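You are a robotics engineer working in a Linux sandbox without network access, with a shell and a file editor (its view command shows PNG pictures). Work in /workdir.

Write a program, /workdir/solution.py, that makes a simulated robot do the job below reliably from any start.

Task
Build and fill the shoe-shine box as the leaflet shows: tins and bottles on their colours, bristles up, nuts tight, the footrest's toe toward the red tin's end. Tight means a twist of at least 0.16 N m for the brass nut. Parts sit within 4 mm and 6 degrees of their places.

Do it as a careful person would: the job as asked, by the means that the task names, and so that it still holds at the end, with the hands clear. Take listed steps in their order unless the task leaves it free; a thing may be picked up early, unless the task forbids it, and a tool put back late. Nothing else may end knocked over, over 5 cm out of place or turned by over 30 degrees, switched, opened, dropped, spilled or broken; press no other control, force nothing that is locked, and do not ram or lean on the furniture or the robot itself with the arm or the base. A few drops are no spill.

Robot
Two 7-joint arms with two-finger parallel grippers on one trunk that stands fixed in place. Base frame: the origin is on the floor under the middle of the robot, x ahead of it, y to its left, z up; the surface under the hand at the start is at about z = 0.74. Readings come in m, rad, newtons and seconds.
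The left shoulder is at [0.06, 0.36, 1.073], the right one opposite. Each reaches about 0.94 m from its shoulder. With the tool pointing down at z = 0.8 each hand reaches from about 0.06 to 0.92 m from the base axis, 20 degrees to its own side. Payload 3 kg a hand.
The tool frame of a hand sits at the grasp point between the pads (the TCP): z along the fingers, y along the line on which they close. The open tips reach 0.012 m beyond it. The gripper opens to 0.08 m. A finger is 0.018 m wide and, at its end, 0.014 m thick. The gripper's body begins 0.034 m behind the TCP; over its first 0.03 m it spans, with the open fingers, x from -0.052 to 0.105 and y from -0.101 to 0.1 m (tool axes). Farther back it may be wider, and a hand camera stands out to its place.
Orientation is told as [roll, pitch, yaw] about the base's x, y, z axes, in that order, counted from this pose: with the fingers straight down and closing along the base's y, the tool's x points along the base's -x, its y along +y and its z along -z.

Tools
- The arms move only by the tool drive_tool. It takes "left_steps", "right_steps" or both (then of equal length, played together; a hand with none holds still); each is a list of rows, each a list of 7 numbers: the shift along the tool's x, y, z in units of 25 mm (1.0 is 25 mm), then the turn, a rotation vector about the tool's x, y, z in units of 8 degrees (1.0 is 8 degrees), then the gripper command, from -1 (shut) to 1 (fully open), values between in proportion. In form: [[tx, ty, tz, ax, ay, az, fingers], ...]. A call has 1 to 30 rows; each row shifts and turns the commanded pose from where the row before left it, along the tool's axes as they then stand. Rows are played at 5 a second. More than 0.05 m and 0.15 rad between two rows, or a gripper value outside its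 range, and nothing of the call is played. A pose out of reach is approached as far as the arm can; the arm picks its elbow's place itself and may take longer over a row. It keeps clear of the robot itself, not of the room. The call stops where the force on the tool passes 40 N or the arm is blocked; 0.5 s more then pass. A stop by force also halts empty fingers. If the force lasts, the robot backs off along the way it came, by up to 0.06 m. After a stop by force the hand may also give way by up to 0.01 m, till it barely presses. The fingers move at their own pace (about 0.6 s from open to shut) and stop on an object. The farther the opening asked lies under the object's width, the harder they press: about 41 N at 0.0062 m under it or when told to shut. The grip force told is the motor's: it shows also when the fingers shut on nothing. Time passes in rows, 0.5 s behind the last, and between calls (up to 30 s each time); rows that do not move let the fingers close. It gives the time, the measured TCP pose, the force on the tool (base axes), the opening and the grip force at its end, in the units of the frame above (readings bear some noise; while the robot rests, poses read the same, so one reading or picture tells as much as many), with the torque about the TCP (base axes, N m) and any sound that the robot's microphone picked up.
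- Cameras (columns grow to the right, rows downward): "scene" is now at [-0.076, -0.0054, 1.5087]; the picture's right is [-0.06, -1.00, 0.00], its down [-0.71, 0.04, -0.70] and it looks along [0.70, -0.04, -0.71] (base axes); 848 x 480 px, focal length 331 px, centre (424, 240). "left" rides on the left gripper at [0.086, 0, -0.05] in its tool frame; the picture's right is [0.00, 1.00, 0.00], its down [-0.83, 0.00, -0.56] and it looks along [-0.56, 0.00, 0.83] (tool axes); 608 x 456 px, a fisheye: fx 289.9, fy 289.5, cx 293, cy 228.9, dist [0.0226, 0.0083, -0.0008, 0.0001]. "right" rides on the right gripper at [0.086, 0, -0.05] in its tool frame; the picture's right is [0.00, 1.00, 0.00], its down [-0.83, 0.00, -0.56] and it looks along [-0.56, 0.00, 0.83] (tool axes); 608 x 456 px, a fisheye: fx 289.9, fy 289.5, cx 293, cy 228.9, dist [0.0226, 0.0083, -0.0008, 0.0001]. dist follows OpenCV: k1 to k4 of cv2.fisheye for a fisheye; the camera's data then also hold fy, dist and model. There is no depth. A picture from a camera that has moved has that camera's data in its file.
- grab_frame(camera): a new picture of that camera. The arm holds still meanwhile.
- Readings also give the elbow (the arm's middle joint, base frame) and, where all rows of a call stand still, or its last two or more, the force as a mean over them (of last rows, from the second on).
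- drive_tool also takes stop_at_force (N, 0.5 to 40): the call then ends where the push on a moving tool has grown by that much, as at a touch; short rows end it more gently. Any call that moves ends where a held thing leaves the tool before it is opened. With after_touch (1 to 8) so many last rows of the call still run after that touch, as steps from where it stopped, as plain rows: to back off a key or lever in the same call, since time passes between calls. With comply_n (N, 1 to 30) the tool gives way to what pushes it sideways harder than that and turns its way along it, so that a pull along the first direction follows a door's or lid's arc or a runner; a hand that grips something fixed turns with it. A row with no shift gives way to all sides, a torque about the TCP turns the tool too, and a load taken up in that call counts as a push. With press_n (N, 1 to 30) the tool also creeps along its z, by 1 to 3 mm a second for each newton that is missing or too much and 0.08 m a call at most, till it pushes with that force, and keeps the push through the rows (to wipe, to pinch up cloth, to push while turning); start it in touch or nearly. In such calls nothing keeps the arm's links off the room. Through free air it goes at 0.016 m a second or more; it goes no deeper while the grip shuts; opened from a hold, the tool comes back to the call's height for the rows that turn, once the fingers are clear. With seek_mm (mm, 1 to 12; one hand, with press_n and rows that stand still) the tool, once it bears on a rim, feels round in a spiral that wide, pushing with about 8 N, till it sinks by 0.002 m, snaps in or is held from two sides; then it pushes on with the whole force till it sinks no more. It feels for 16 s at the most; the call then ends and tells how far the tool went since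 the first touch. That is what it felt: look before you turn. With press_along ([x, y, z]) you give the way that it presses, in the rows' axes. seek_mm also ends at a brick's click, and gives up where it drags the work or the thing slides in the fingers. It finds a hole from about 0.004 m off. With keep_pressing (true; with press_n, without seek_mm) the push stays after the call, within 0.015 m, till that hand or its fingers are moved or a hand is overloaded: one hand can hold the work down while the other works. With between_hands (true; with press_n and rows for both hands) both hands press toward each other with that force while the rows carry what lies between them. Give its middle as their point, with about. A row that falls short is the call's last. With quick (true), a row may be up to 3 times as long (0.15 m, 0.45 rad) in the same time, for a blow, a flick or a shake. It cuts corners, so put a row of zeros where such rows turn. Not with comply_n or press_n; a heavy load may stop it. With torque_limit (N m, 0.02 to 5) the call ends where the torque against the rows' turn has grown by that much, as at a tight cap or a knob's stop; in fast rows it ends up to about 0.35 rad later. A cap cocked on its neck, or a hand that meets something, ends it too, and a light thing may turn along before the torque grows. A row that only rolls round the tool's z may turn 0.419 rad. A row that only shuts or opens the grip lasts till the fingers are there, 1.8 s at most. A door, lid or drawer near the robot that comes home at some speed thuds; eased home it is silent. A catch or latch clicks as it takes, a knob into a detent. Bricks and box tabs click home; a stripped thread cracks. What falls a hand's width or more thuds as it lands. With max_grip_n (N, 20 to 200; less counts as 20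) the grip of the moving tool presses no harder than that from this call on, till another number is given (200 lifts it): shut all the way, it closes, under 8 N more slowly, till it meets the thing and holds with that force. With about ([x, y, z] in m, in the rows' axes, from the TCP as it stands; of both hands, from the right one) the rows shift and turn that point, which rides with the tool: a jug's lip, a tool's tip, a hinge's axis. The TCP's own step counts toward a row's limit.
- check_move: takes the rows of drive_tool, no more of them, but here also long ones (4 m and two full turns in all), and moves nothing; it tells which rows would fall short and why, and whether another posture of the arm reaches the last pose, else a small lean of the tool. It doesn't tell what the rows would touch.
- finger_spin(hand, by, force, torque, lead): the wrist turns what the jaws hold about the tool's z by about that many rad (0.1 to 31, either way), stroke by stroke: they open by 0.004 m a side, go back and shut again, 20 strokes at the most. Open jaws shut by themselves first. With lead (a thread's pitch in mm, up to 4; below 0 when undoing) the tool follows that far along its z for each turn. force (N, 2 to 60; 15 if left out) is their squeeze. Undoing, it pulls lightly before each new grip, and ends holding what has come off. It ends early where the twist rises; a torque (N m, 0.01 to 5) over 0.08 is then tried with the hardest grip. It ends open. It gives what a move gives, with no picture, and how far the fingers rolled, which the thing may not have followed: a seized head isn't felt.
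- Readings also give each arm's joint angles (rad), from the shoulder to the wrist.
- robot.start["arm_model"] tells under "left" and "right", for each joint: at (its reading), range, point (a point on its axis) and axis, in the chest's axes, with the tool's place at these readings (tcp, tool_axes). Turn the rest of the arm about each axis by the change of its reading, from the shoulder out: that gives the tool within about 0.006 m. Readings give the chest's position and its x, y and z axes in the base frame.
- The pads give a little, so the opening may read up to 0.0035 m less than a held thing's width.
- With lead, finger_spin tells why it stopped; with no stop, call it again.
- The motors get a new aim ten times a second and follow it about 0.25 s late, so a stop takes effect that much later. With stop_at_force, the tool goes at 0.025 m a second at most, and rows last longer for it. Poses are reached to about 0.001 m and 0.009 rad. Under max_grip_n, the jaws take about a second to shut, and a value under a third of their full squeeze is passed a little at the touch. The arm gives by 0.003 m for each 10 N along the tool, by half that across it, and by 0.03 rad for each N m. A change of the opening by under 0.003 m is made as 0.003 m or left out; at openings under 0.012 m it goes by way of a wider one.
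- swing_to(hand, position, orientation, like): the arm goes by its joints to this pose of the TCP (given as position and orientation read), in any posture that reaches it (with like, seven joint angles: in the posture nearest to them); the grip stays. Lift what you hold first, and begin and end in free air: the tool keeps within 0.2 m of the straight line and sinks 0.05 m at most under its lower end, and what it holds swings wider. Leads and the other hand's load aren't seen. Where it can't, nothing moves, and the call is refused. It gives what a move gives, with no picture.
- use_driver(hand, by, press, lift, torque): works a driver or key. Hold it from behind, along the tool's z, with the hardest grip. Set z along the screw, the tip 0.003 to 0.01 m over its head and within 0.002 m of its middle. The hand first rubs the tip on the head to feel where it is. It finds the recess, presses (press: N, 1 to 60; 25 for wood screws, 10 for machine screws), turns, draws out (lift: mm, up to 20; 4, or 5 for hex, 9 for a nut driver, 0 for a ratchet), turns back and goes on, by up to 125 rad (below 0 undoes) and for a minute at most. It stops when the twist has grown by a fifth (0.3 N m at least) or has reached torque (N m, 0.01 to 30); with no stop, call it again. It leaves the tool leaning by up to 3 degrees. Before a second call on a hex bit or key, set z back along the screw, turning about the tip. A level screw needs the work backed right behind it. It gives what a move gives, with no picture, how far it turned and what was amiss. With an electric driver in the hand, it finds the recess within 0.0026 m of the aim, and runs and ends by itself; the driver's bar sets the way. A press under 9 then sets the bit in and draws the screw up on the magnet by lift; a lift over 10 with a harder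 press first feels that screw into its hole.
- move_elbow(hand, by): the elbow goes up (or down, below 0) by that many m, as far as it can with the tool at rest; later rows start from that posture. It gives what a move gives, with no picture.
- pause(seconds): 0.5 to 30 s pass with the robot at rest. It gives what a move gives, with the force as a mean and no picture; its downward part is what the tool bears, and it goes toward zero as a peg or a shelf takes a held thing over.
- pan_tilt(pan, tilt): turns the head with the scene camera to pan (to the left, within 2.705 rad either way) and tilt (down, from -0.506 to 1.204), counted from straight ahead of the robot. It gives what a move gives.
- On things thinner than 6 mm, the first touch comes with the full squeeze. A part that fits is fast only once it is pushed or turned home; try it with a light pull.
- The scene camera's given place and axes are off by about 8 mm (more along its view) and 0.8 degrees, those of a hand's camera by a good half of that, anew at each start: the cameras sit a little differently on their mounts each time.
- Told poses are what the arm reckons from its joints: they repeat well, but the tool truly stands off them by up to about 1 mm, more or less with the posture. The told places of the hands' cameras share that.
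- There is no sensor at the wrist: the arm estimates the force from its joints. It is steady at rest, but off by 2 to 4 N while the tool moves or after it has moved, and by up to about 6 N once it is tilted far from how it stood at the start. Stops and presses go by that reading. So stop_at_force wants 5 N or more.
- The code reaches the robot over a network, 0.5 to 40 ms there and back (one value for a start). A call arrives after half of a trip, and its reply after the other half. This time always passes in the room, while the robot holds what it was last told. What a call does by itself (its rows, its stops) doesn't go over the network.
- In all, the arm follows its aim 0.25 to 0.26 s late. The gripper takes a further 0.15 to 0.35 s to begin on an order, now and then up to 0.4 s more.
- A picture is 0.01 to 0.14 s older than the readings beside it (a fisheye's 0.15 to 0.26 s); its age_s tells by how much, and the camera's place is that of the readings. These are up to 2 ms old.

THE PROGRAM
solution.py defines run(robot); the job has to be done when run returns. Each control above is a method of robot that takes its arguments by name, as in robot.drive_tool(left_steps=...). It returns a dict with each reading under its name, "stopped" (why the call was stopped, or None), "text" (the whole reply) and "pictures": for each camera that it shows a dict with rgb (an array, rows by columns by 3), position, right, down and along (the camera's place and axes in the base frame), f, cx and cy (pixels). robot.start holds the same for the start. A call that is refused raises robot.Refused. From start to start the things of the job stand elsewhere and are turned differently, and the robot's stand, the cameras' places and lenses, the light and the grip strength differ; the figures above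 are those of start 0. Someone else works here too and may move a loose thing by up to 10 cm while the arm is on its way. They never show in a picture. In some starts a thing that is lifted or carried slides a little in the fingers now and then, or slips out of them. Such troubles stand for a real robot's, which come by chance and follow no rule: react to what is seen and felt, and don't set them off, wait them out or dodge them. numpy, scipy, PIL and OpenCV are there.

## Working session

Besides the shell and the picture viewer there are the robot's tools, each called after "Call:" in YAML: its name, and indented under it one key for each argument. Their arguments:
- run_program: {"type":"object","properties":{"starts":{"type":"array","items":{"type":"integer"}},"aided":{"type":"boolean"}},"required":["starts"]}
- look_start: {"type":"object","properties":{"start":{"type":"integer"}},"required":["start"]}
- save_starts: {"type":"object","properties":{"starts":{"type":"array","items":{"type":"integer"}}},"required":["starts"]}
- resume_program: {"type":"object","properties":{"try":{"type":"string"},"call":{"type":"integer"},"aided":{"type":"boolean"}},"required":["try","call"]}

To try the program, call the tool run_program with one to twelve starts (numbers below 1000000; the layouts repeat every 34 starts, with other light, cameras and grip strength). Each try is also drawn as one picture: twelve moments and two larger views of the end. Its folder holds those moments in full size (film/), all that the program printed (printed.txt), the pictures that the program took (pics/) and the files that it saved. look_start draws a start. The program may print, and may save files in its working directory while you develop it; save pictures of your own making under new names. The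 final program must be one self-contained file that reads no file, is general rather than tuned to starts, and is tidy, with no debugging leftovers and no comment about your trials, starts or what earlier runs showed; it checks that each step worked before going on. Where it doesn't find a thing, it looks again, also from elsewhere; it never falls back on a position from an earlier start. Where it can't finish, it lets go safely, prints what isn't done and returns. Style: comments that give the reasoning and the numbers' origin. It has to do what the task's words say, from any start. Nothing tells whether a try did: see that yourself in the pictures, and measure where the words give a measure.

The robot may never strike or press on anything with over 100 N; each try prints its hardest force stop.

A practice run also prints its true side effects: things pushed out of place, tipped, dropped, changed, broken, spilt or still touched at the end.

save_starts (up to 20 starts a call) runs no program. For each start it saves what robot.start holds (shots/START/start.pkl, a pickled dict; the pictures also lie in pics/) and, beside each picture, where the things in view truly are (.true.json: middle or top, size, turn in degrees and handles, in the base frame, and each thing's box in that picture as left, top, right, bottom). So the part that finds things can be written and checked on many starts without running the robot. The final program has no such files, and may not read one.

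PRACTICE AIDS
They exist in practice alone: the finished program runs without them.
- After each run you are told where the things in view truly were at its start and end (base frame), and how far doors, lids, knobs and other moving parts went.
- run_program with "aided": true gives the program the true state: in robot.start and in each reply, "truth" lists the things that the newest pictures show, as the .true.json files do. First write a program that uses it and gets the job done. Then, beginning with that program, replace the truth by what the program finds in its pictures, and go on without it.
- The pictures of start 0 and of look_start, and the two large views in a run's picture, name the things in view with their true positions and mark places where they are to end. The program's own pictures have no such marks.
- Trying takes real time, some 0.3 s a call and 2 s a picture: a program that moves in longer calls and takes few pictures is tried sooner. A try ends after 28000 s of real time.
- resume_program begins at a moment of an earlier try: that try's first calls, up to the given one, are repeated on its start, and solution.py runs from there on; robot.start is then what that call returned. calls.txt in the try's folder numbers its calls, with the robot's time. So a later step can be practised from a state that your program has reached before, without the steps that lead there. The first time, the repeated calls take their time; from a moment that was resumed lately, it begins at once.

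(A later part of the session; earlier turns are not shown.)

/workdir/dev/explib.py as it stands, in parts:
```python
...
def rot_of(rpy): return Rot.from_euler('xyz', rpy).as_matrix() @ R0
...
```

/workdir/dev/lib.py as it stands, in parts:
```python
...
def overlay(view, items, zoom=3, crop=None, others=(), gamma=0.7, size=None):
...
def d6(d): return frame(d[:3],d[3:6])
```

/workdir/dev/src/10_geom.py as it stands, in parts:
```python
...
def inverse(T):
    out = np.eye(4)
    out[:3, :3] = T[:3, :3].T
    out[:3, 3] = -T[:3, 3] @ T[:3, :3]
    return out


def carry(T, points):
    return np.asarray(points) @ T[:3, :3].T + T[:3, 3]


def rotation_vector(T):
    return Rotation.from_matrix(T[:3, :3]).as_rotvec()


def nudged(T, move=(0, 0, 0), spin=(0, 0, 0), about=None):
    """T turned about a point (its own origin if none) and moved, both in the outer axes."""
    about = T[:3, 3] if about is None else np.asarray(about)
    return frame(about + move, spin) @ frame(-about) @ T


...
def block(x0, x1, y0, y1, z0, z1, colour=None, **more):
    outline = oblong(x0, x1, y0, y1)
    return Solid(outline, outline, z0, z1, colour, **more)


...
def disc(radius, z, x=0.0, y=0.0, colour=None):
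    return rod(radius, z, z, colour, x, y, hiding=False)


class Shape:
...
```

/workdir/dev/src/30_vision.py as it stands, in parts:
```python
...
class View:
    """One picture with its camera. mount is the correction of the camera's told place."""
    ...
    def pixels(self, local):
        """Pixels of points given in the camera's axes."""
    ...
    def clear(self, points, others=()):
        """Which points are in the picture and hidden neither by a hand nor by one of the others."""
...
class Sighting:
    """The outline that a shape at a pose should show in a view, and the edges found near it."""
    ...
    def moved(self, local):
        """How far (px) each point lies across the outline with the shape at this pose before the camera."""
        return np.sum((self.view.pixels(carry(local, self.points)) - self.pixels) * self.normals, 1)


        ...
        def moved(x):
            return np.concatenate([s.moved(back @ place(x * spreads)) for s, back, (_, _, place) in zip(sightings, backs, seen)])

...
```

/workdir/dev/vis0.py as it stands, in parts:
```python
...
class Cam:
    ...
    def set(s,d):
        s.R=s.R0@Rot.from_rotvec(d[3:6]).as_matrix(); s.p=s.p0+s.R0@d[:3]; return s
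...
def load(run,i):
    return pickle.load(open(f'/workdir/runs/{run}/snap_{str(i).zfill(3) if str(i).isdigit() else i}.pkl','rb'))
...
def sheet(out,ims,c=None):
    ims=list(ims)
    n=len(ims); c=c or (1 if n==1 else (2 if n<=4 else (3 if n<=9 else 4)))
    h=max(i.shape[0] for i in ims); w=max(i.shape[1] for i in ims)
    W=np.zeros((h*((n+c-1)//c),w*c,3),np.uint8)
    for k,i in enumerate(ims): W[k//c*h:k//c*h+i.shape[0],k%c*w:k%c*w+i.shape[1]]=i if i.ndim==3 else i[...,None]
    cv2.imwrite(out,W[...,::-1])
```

View /tmp/a.png

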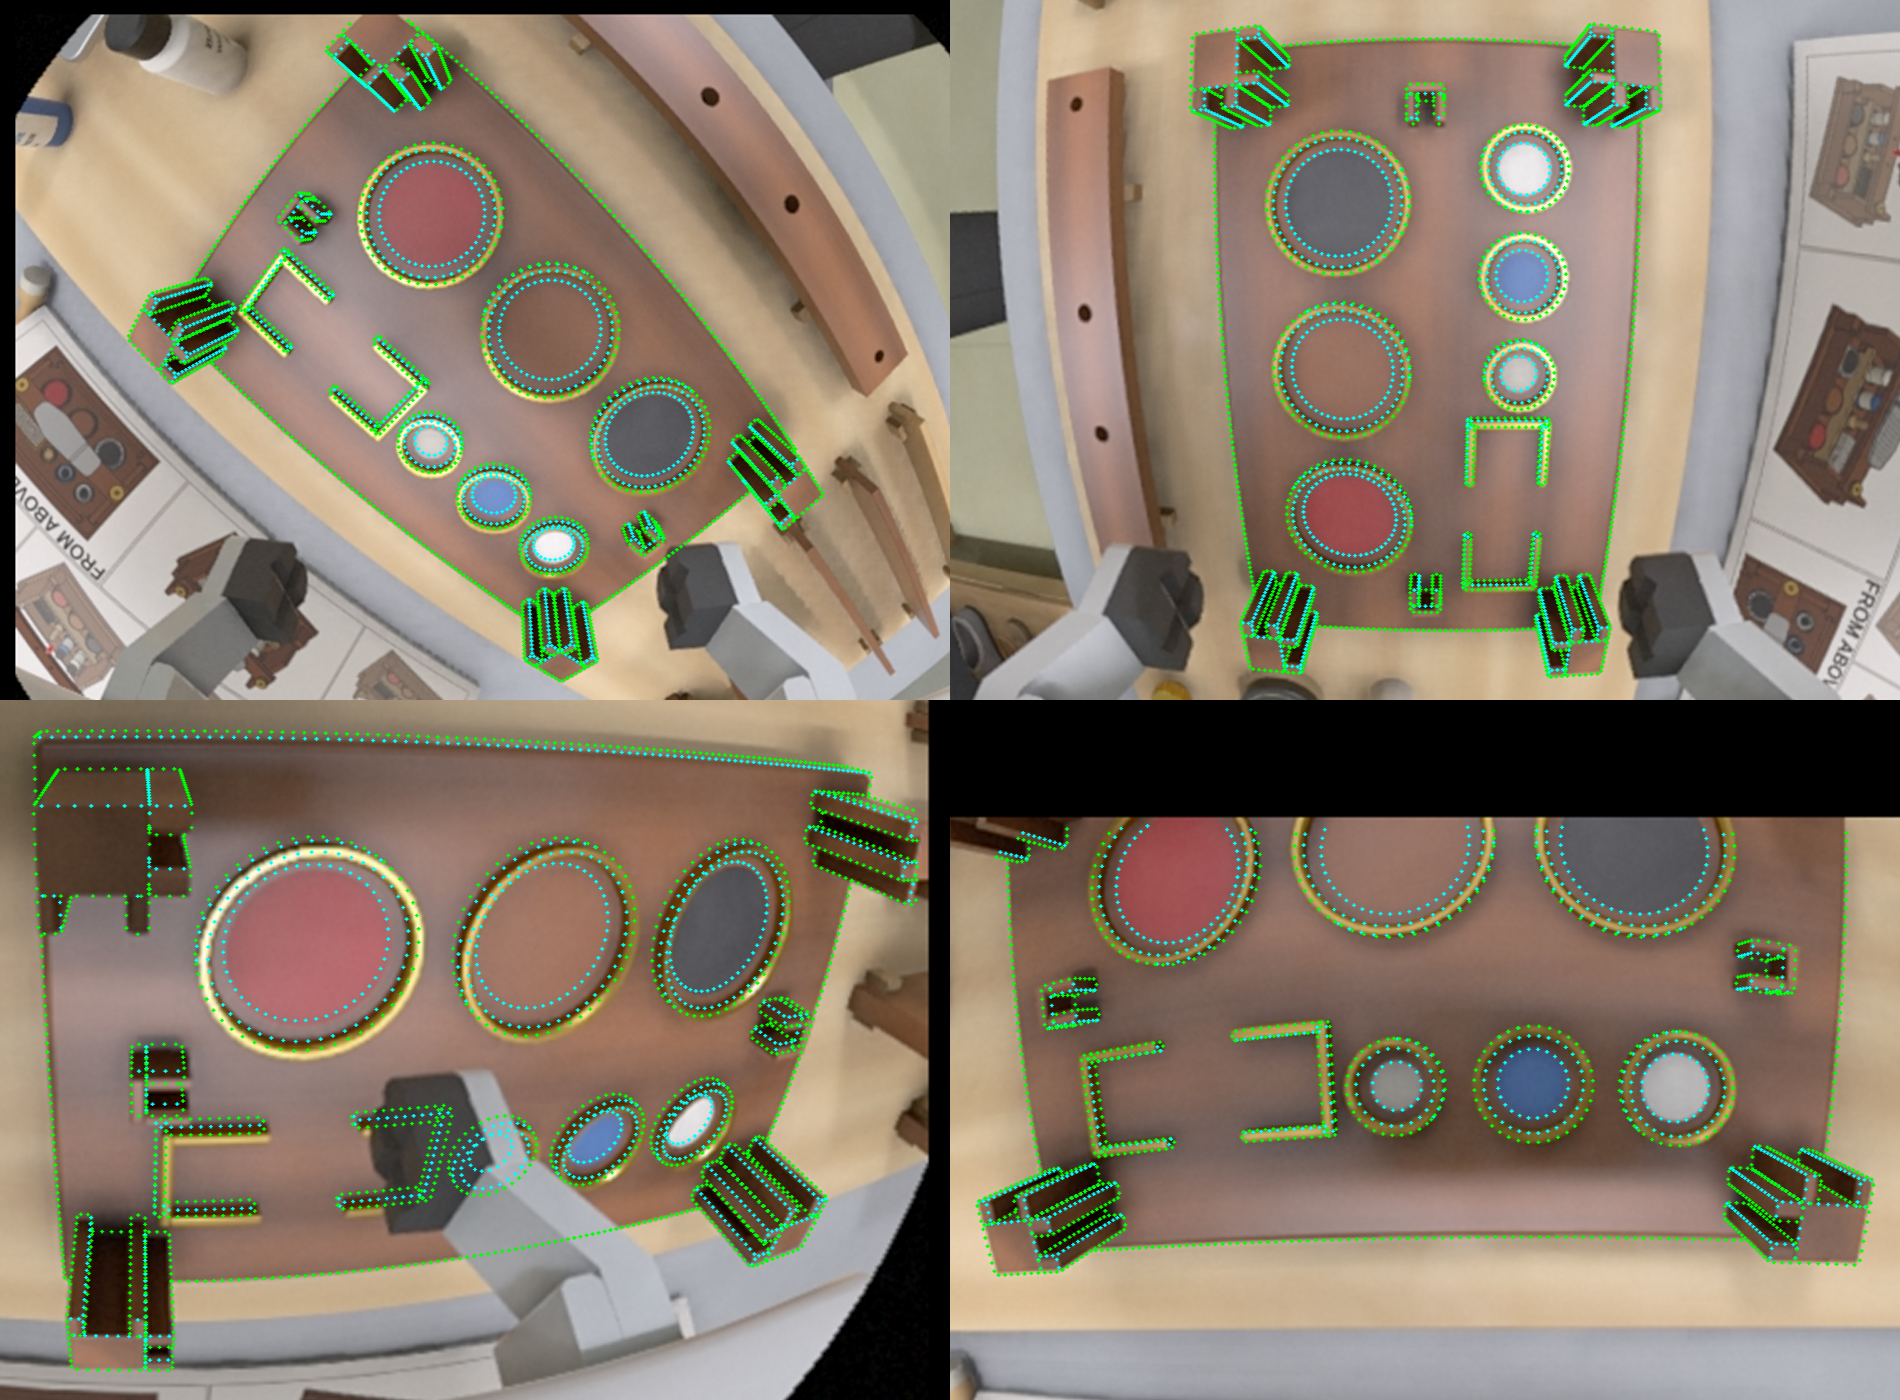

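```bash
cd /workdir/dev; cat >> lib.py <<'EOF'

def shapefit(build, par, free, obs, blur=(2,1.5,1.1,0.8,0.7,0.7), psd=2.0, verbose=True, maxpts=None):
    """obs: list of dict(view, key, T, others); blocks: obs with the same key share a pose nudge (sd given), same mkey share a mount nudge"""
    global spread, SKIN_STEP, circle
    sp0, ss0, ci0 = spread, SKIN_STEP, circle
    SKIN_STEP=1.0
    rec=[]
    def sp_rec(a,b,step):
        o=sp0(a,b,step); rec.append(len(o)); return o
    def ci_rec(r,x=0.,y=0.):
        o=ci0(r,x,y); rec.append(len(o)); return o
    def sp_play(a,b,step):
        n=next(it); return a+(b-a)*((np.arange(n)+.5)/n)[:,None]
    def ci_play(r,x=0.,y=0.):
        n=next(it); an=np.arange(n)*2*np.pi/n; return np.c_[np.cos(an),np.sin(an)]*r*(1+(np.pi/n)**2/3)+(x,y)
    par=dict(par); p0=dict(par)
    keys={}
    for o in obs:
        for k in ('key','mkey'):
            if o.get(k) is not None: keys.setdefault(o[k],len(keys))
    nf=len(free); N=nf+6*len(keys); acc=np.zeros(N); sd=np.full(N,float(psd))
    for o in obs:
        if o.get('key') is not None: i=nf+6*keys[o['key']]; sd[i:i+6]=o['sd']
        if o.get('mkey') is not None: i=nf+6*keys[o['mkey']]; sd[i:i+6]=o['msd']
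    for near in blur:
        rec.clear(); spread,circle=sp_rec,ci_rec; S=build(**par); D=[]
        for k in free:
            it=iter(rec); spread,circle=sp_play,ci_play
            D.append((build(**{**par,k:par[k]+0.01}).edges[:,:3]-S.edges[:,:3])/0.01)
        spread,circle=sp0,ci0
        look={}
        for i,e in enumerate(S.edges): look[e[:3].tobytes()]=i
        Js=[];O=[];C=[];W=[]
        for o in obs:
            v=o['view']; s=Sighting(v,S,o['T'],o.get('others',()),round(2.5*near+1))
            if len(s.points)==0: continue
            idx=np.array([look[p.tobytes()] for p in s.points]); L=inverse(v.pose)@o['T']
            J=np.zeros((len(idx),N),np.float32)
            for j in range(nf): J[:,j]=np.sum((v.pixels(carry(L,s.points+D[j][idx]*0.01))-s.pixels)*s.normals,1)/0.01
            for j,e in enumerate(np.eye(6)*1e-5):
                if o.get('key') is not None: J[:,nf+6*keys[o['key']]+j]=s.moved(inverse(v.pose)@nudged(o['T'],e[:3],e[3:]))/1e-5
                if o.get('mkey') is not None: J[:,nf+6*keys[o['mkey']]+j]=s.moved(inverse(d6(e))@L)/1e-5
            Js.append(J*sd.astype(np.float32));O.append(s.offsets);C.append(s.clarity);W.append(s.weights)
        import scipy.sparse as sps
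        J=sps.vstack([sps.csr_matrix(j) for j in Js]).astype(float).tocsr();O=np.vstack(O);C=np.vstack(C);W=np.concatenate(W); ch=np.zeros(N)
        for _ in range(15):
            m=O-(J@ch)[:,None]; pull=C*np.exp(-.5*(m/near)**2); pull*=(W/(pull.sum(1)+.25))[:,None]
            A=(J.T@J.multiply((pull.sum(1)/(4*near**2))[:,None])).toarray()+np.eye(N)
            ch=np.linalg.solve(A,J.T@(pull*O).sum(1)/(4*near**2)-acc)
        acc+=ch; d=ch*sd
        for j,k in enumerate(free): par[k]+=d[j]
        done=set()
        for o in obs:
            if o.get('key') is not None and id(o['T']) not in done:
                done.add(id(o['T'])); e=d[nf+6*keys[o['key']]:][:6]; o['T'][:]=nudged(o['T'],e[:3],e[3:])
            if o.get('mkey') is not None and id(o['view'].mount) not in done:
                done.add(id(o['view'].mount)); o['view'].mount[:]=o['view'].mount@d6(d[nf+6*keys[o['mkey']]:][:6])
    err=np.sqrt(np.diag(np.linalg.inv(A)))*sd
    SKIN_STEP=ss0
    if verbose:
        print('support',np.average((C*np.exp(-.5*m**2)).max(1),weights=W).round(3),' '.join(f'{k}={par[k]:.2f}({err[j]:.2f})' for j,k in enumerate(free)))
    return par
def toolpose(d,h): 
    T=np.eye(4); T[:3,:3]=rot_of(d['reading'][h+'_orientation']); T[:3,3]=d['reading'][h+'_position']; return T
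def crude_hand(d,h):
    g=d['reading'][h+'_finger_gap']*500
    return [(Shape(block(-11,11,g-1,g+18,-12,13),block(-11,11,g+3,g+27,-36,-10),block(-11,11,-g+1,-g-18,-12,13),block(-11,11,-g-3,-g-27,-36,-10),block(-24,24,-103,103,-105,-32)),toolpose(d,h))]
EOF
cat > t2.py <<'EOF'
from lib import *
B,M=pickle.load(open('b0.pkl','rb'))
V={}
for i in range(7,23):
    d=load('004_start0',i); V[i]=View(d['pic'],M,crude_hand(d,'right'))
def build(bx,by,tx,ty,tp,ti,to,th,ox,oy1,oy2,op,oi,oo,oh,dy,dp,di,do,dh,fx,fy,fxi,fxo,fyi,fyo,fg,fh,ux,uxo,uy0,uy1,uy2,uh,px0,px1,py0,py1,ph,s0,s1,sy,e0,e1,ex,pz):
    solids = [block(-bx, bx, -by, by, -14, 0, 'walnut')]
    for seats, paint, inner, outer,h in (([(tx,ty),(tx,0),(tx,-ty)], tp,ti,to,th), ([(ox,oy1),(ox,oy2)], op,oi,oo,oh), ([(ox,dy)], dp,di,do,dh)):
        for x, y in seats:
            solids += [disc(paint, pz, x, y), disc(inner, h, x, y), rod(outer, 0, h, None, x, y, hiding=False)]
    for end in (-1, 1):
        x, y = fx,fy
        solids += [block(x - fxo, x + fxo, y + end * fyi, y + end * fyo, 0, fh)]
        solids += [block(-uxo, uxo, end * uy1, end * uy2, 0, uh)]
        for side in (-1, 1):
            solids += [block(x + side * fxi, x + side * fxo, y + end * fg, y + end * fyi, 0, fh),
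                       block(side * ux, side * uxo, end * uy0, end * uy1, 0, uh),
                       block(side * px0, side * px1, end * py0, end * py1, 0, ph)]
            solids += [block(side * x0, side * x1, end * y0, end * y1, 0, ph) for x0, x1, y0, y1 in
                       ((px0, s0, sy, py0), (s1, px1, sy, py0), (ex, px0, py0, e0), (ex, px0, e1, py1))]
    return Shape(*solids)
par=dict(bx=93,by=145,tx=-37.3,ty=73.6,tp=23,ti=27.5,to=30.5,th=5,ox=41.3,oy1=88.3,oy2=42.3,op=11.2,oi=15.5,oo=18.5,oh=5,dy=-1.1,dp=8,di=12.5,do=15.5,dh=5,fx=37.5,fy=-68,fxi=15.5,fxo=18.5,fyi=43,fyo=46,fg=14,fh=7,ux=3.4,uxo=7.4,uy0=107,uy1=117,uy2=121,uh=15,px0=67,px1=85,py0=117,py1=139,ph=44,s0=72.6,s1=79.4,sy=109,e0=121.5,e1=134.5,ex=59,pz=0.2)
if __name__=='__main__':
    obs=[dict(view=V[i],T=B,key='B',sd=[.002]*3+[.002]*3,mkey='M',msd=[.002]*3+[.005]*3) for i in range(7,23)]
    par=shapefit(build,par,list(par),obs)
    print(B[:3,3],rotation_vector(B)/DEG,M[:3,3]*1000,rotation_vector(M)/DEG)
    S=build(**par)
    pickle.dump((B,M,par),open('b1.pkl','wb'))
    sheet('/tmp/a.png',[overlay(V[i],[(S,B)],size=(950,700),crop=c) for i,c in ((15,(230,150,430,330)),(15,(200,50,400,200)),(17,(130,0,330,160)),(17,(300,0,500,160)))])
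EOF
time python3 t2.py
```

```text
support 0.518 bx=92.61(0.04) by=144.43(0.06) tx=-36.93(0.04) ty=72.96(0.04) tp=22.89(0.04) ti=27.94(0.04) to=27.93(0.03) th=5.65(0.10) ox=41.05(0.05) oy1=88.21(0.08) oy2=42.00(0.08) op=11.04(0.07) oi=15.91(0.06) oo=15.92(0.05) oh=5.63(0.15) dy=-1.13(0.08) dp=8.04(0.12) di=13.00(0.09) do=13.00(0.08) dh=5.34(0.21) fx=37.10(0.05) fy=-66.52(0.06) fxi=18.01(0.06) fxo=18.22(0.06) fyi=45.22(0.08) fyo=45.42(0.08) fg=14.22(0.29) fh=7.47(0.13) ux=3.94(0.10) uxo=7.28(0.08) uy0=105.30(0.15) uy1=120.74(0.12) uy2=120.76(0.15) uh=16.22(0.17) px0=67.15(0.05) px1=84.81(0.07) py0=117.12(0.07) py1=138.86(0.08) ph=42.39(0.10) s0=72.56(0.09) s1=79.36(0.08) sy=109.20(0.08) e0=121.34(0.11) e1=134.47(0.10) ex=59.15(0.05) pz=1.08(0.12)
[ 0.655 -0.039  0.766] [ 0.02   0.096 -0.029] [ 5.356 -0.702  3.105] [-0.232  0.006 -0.049]
real	0m17.753s
user	0m17.451s
sys	0m0.508s
```

View /tmp/a.png

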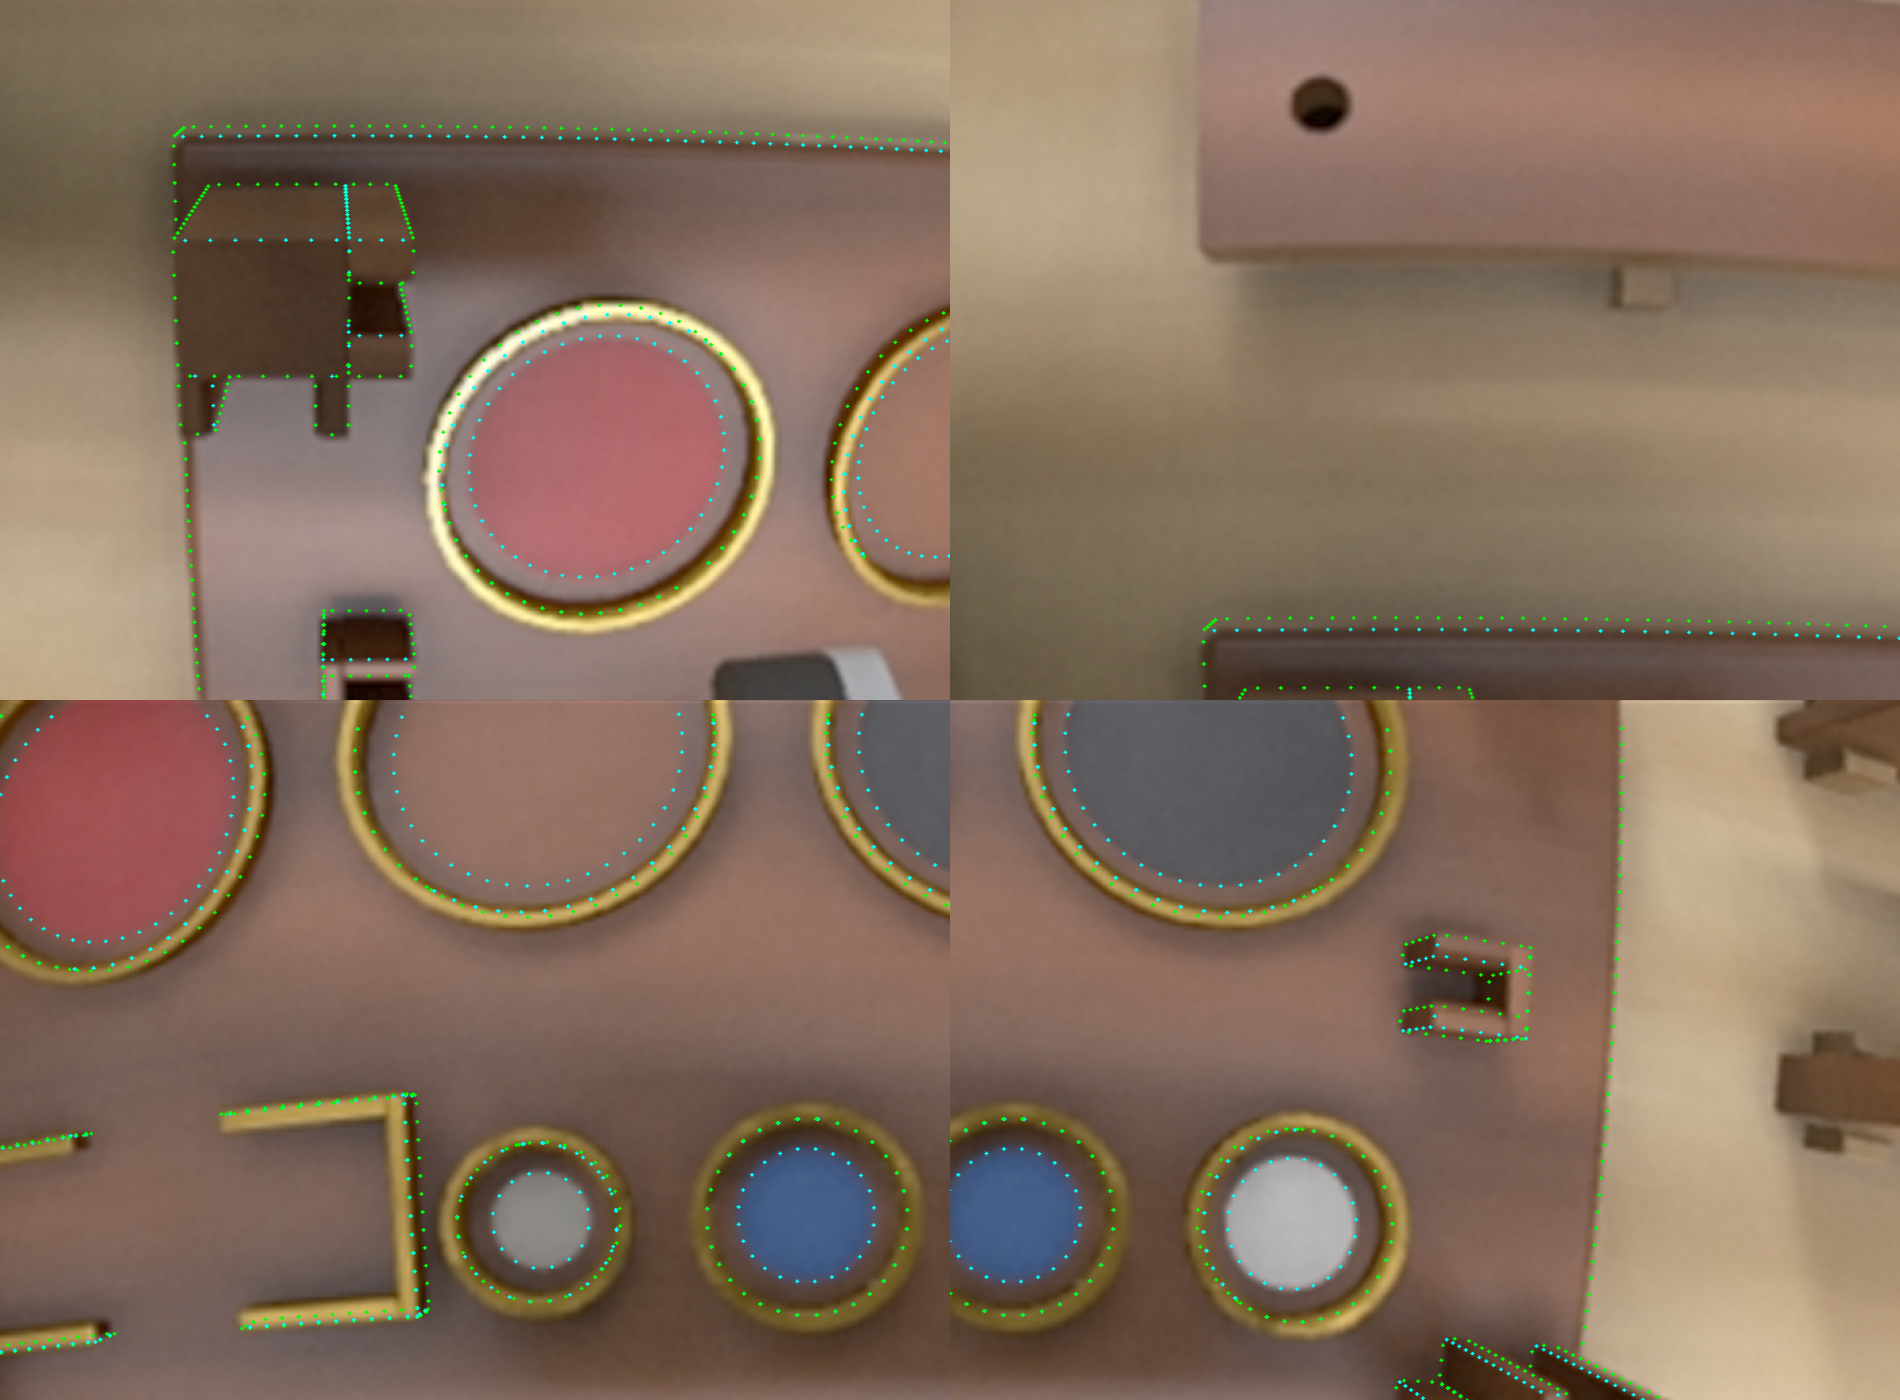

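```bash
cd /workdir/dev; python3 - <<'EOF'
from t2 import *
B,M2,par=pickle.load(open('b1.pkl','rb')); M[:]=M2
par.update(ti=27.9,to=30.5,oi=15.9,oo=18.5,di=13,do=15.5,fxi=15.6,fxo=18.4,fyi=43,fyo=45.8,uy1=117,uy2=121,ux=3.5,bx=92,by=144)
obs=[dict(view=V[i],T=B,key='B',sd=[.002]*3+[.002]*3,mkey='M',msd=[.002]*3+[.005]*3) for i in range(7,23)]
par=shapefit(build,par,list(par),obs,blur=[.7,.6,.5,.5,.5])
print(B[:3,3]*1000,rotation_vector(B)/DEG,M[:3,3]*1000,rotation_vector(M)/DEG)
S=build(**par)
pickle.dump((B,M,par),open('b1.pkl','wb'))
sheet('/tmp/a.png',[overlay(V[i],[(S,B)],size=(950,700),crop=c) for i,c in ((15,(230,150,430,330)),(16,(200,100,450,300)),(17,(130,0,330,160)),(17,(300,0,500,160)))])
EOF
```

```text
support 0.524 bx=92.40(0.03) by=144.18(0.05) tx=-36.91(0.03) ty=72.98(0.03) tp=22.85(0.03) ti=27.93(0.03) to=30.33(0.02) th=6.25(0.08) ox=41.04(0.04) oy1=88.03(0.06) oy2=41.99(0.06) op=11.03(0.05) oi=15.92(0.05) oo=18.37(0.04) oh=6.30(0.11) dy=-1.05(0.06) dp=8.03(0.09) di=12.94(0.08) do=15.40(0.05) dh=6.36(0.16) fx=37.07(0.04) fy=-66.50(0.05) fxi=15.32(0.05) fxo=18.00(0.05) fyi=42.64(0.06) fyo=45.24(0.06) fg=14.27(0.14) fh=7.09(0.10) ux=3.86(0.08) uxo=7.34(0.06) uy0=105.18(0.11) uy1=117.70(0.10) uy2=120.74(0.12) uh=15.68(0.13) px0=67.09(0.04) px1=84.78(0.05) py0=117.04(0.05) py1=138.88(0.06) ph=41.77(0.08) s0=72.62(0.07) s1=79.31(0.06) sy=109.12(0.06) e0=121.38(0.09) e1=134.42(0.08) ex=59.14(0.04) pz=0.63(0.09)
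[655.018 -39.194 766.443] [ 0.015  0.128 -0.031] [ 5.507 -0.847  3.034] [-0.272 -0.04  -0.072]
```

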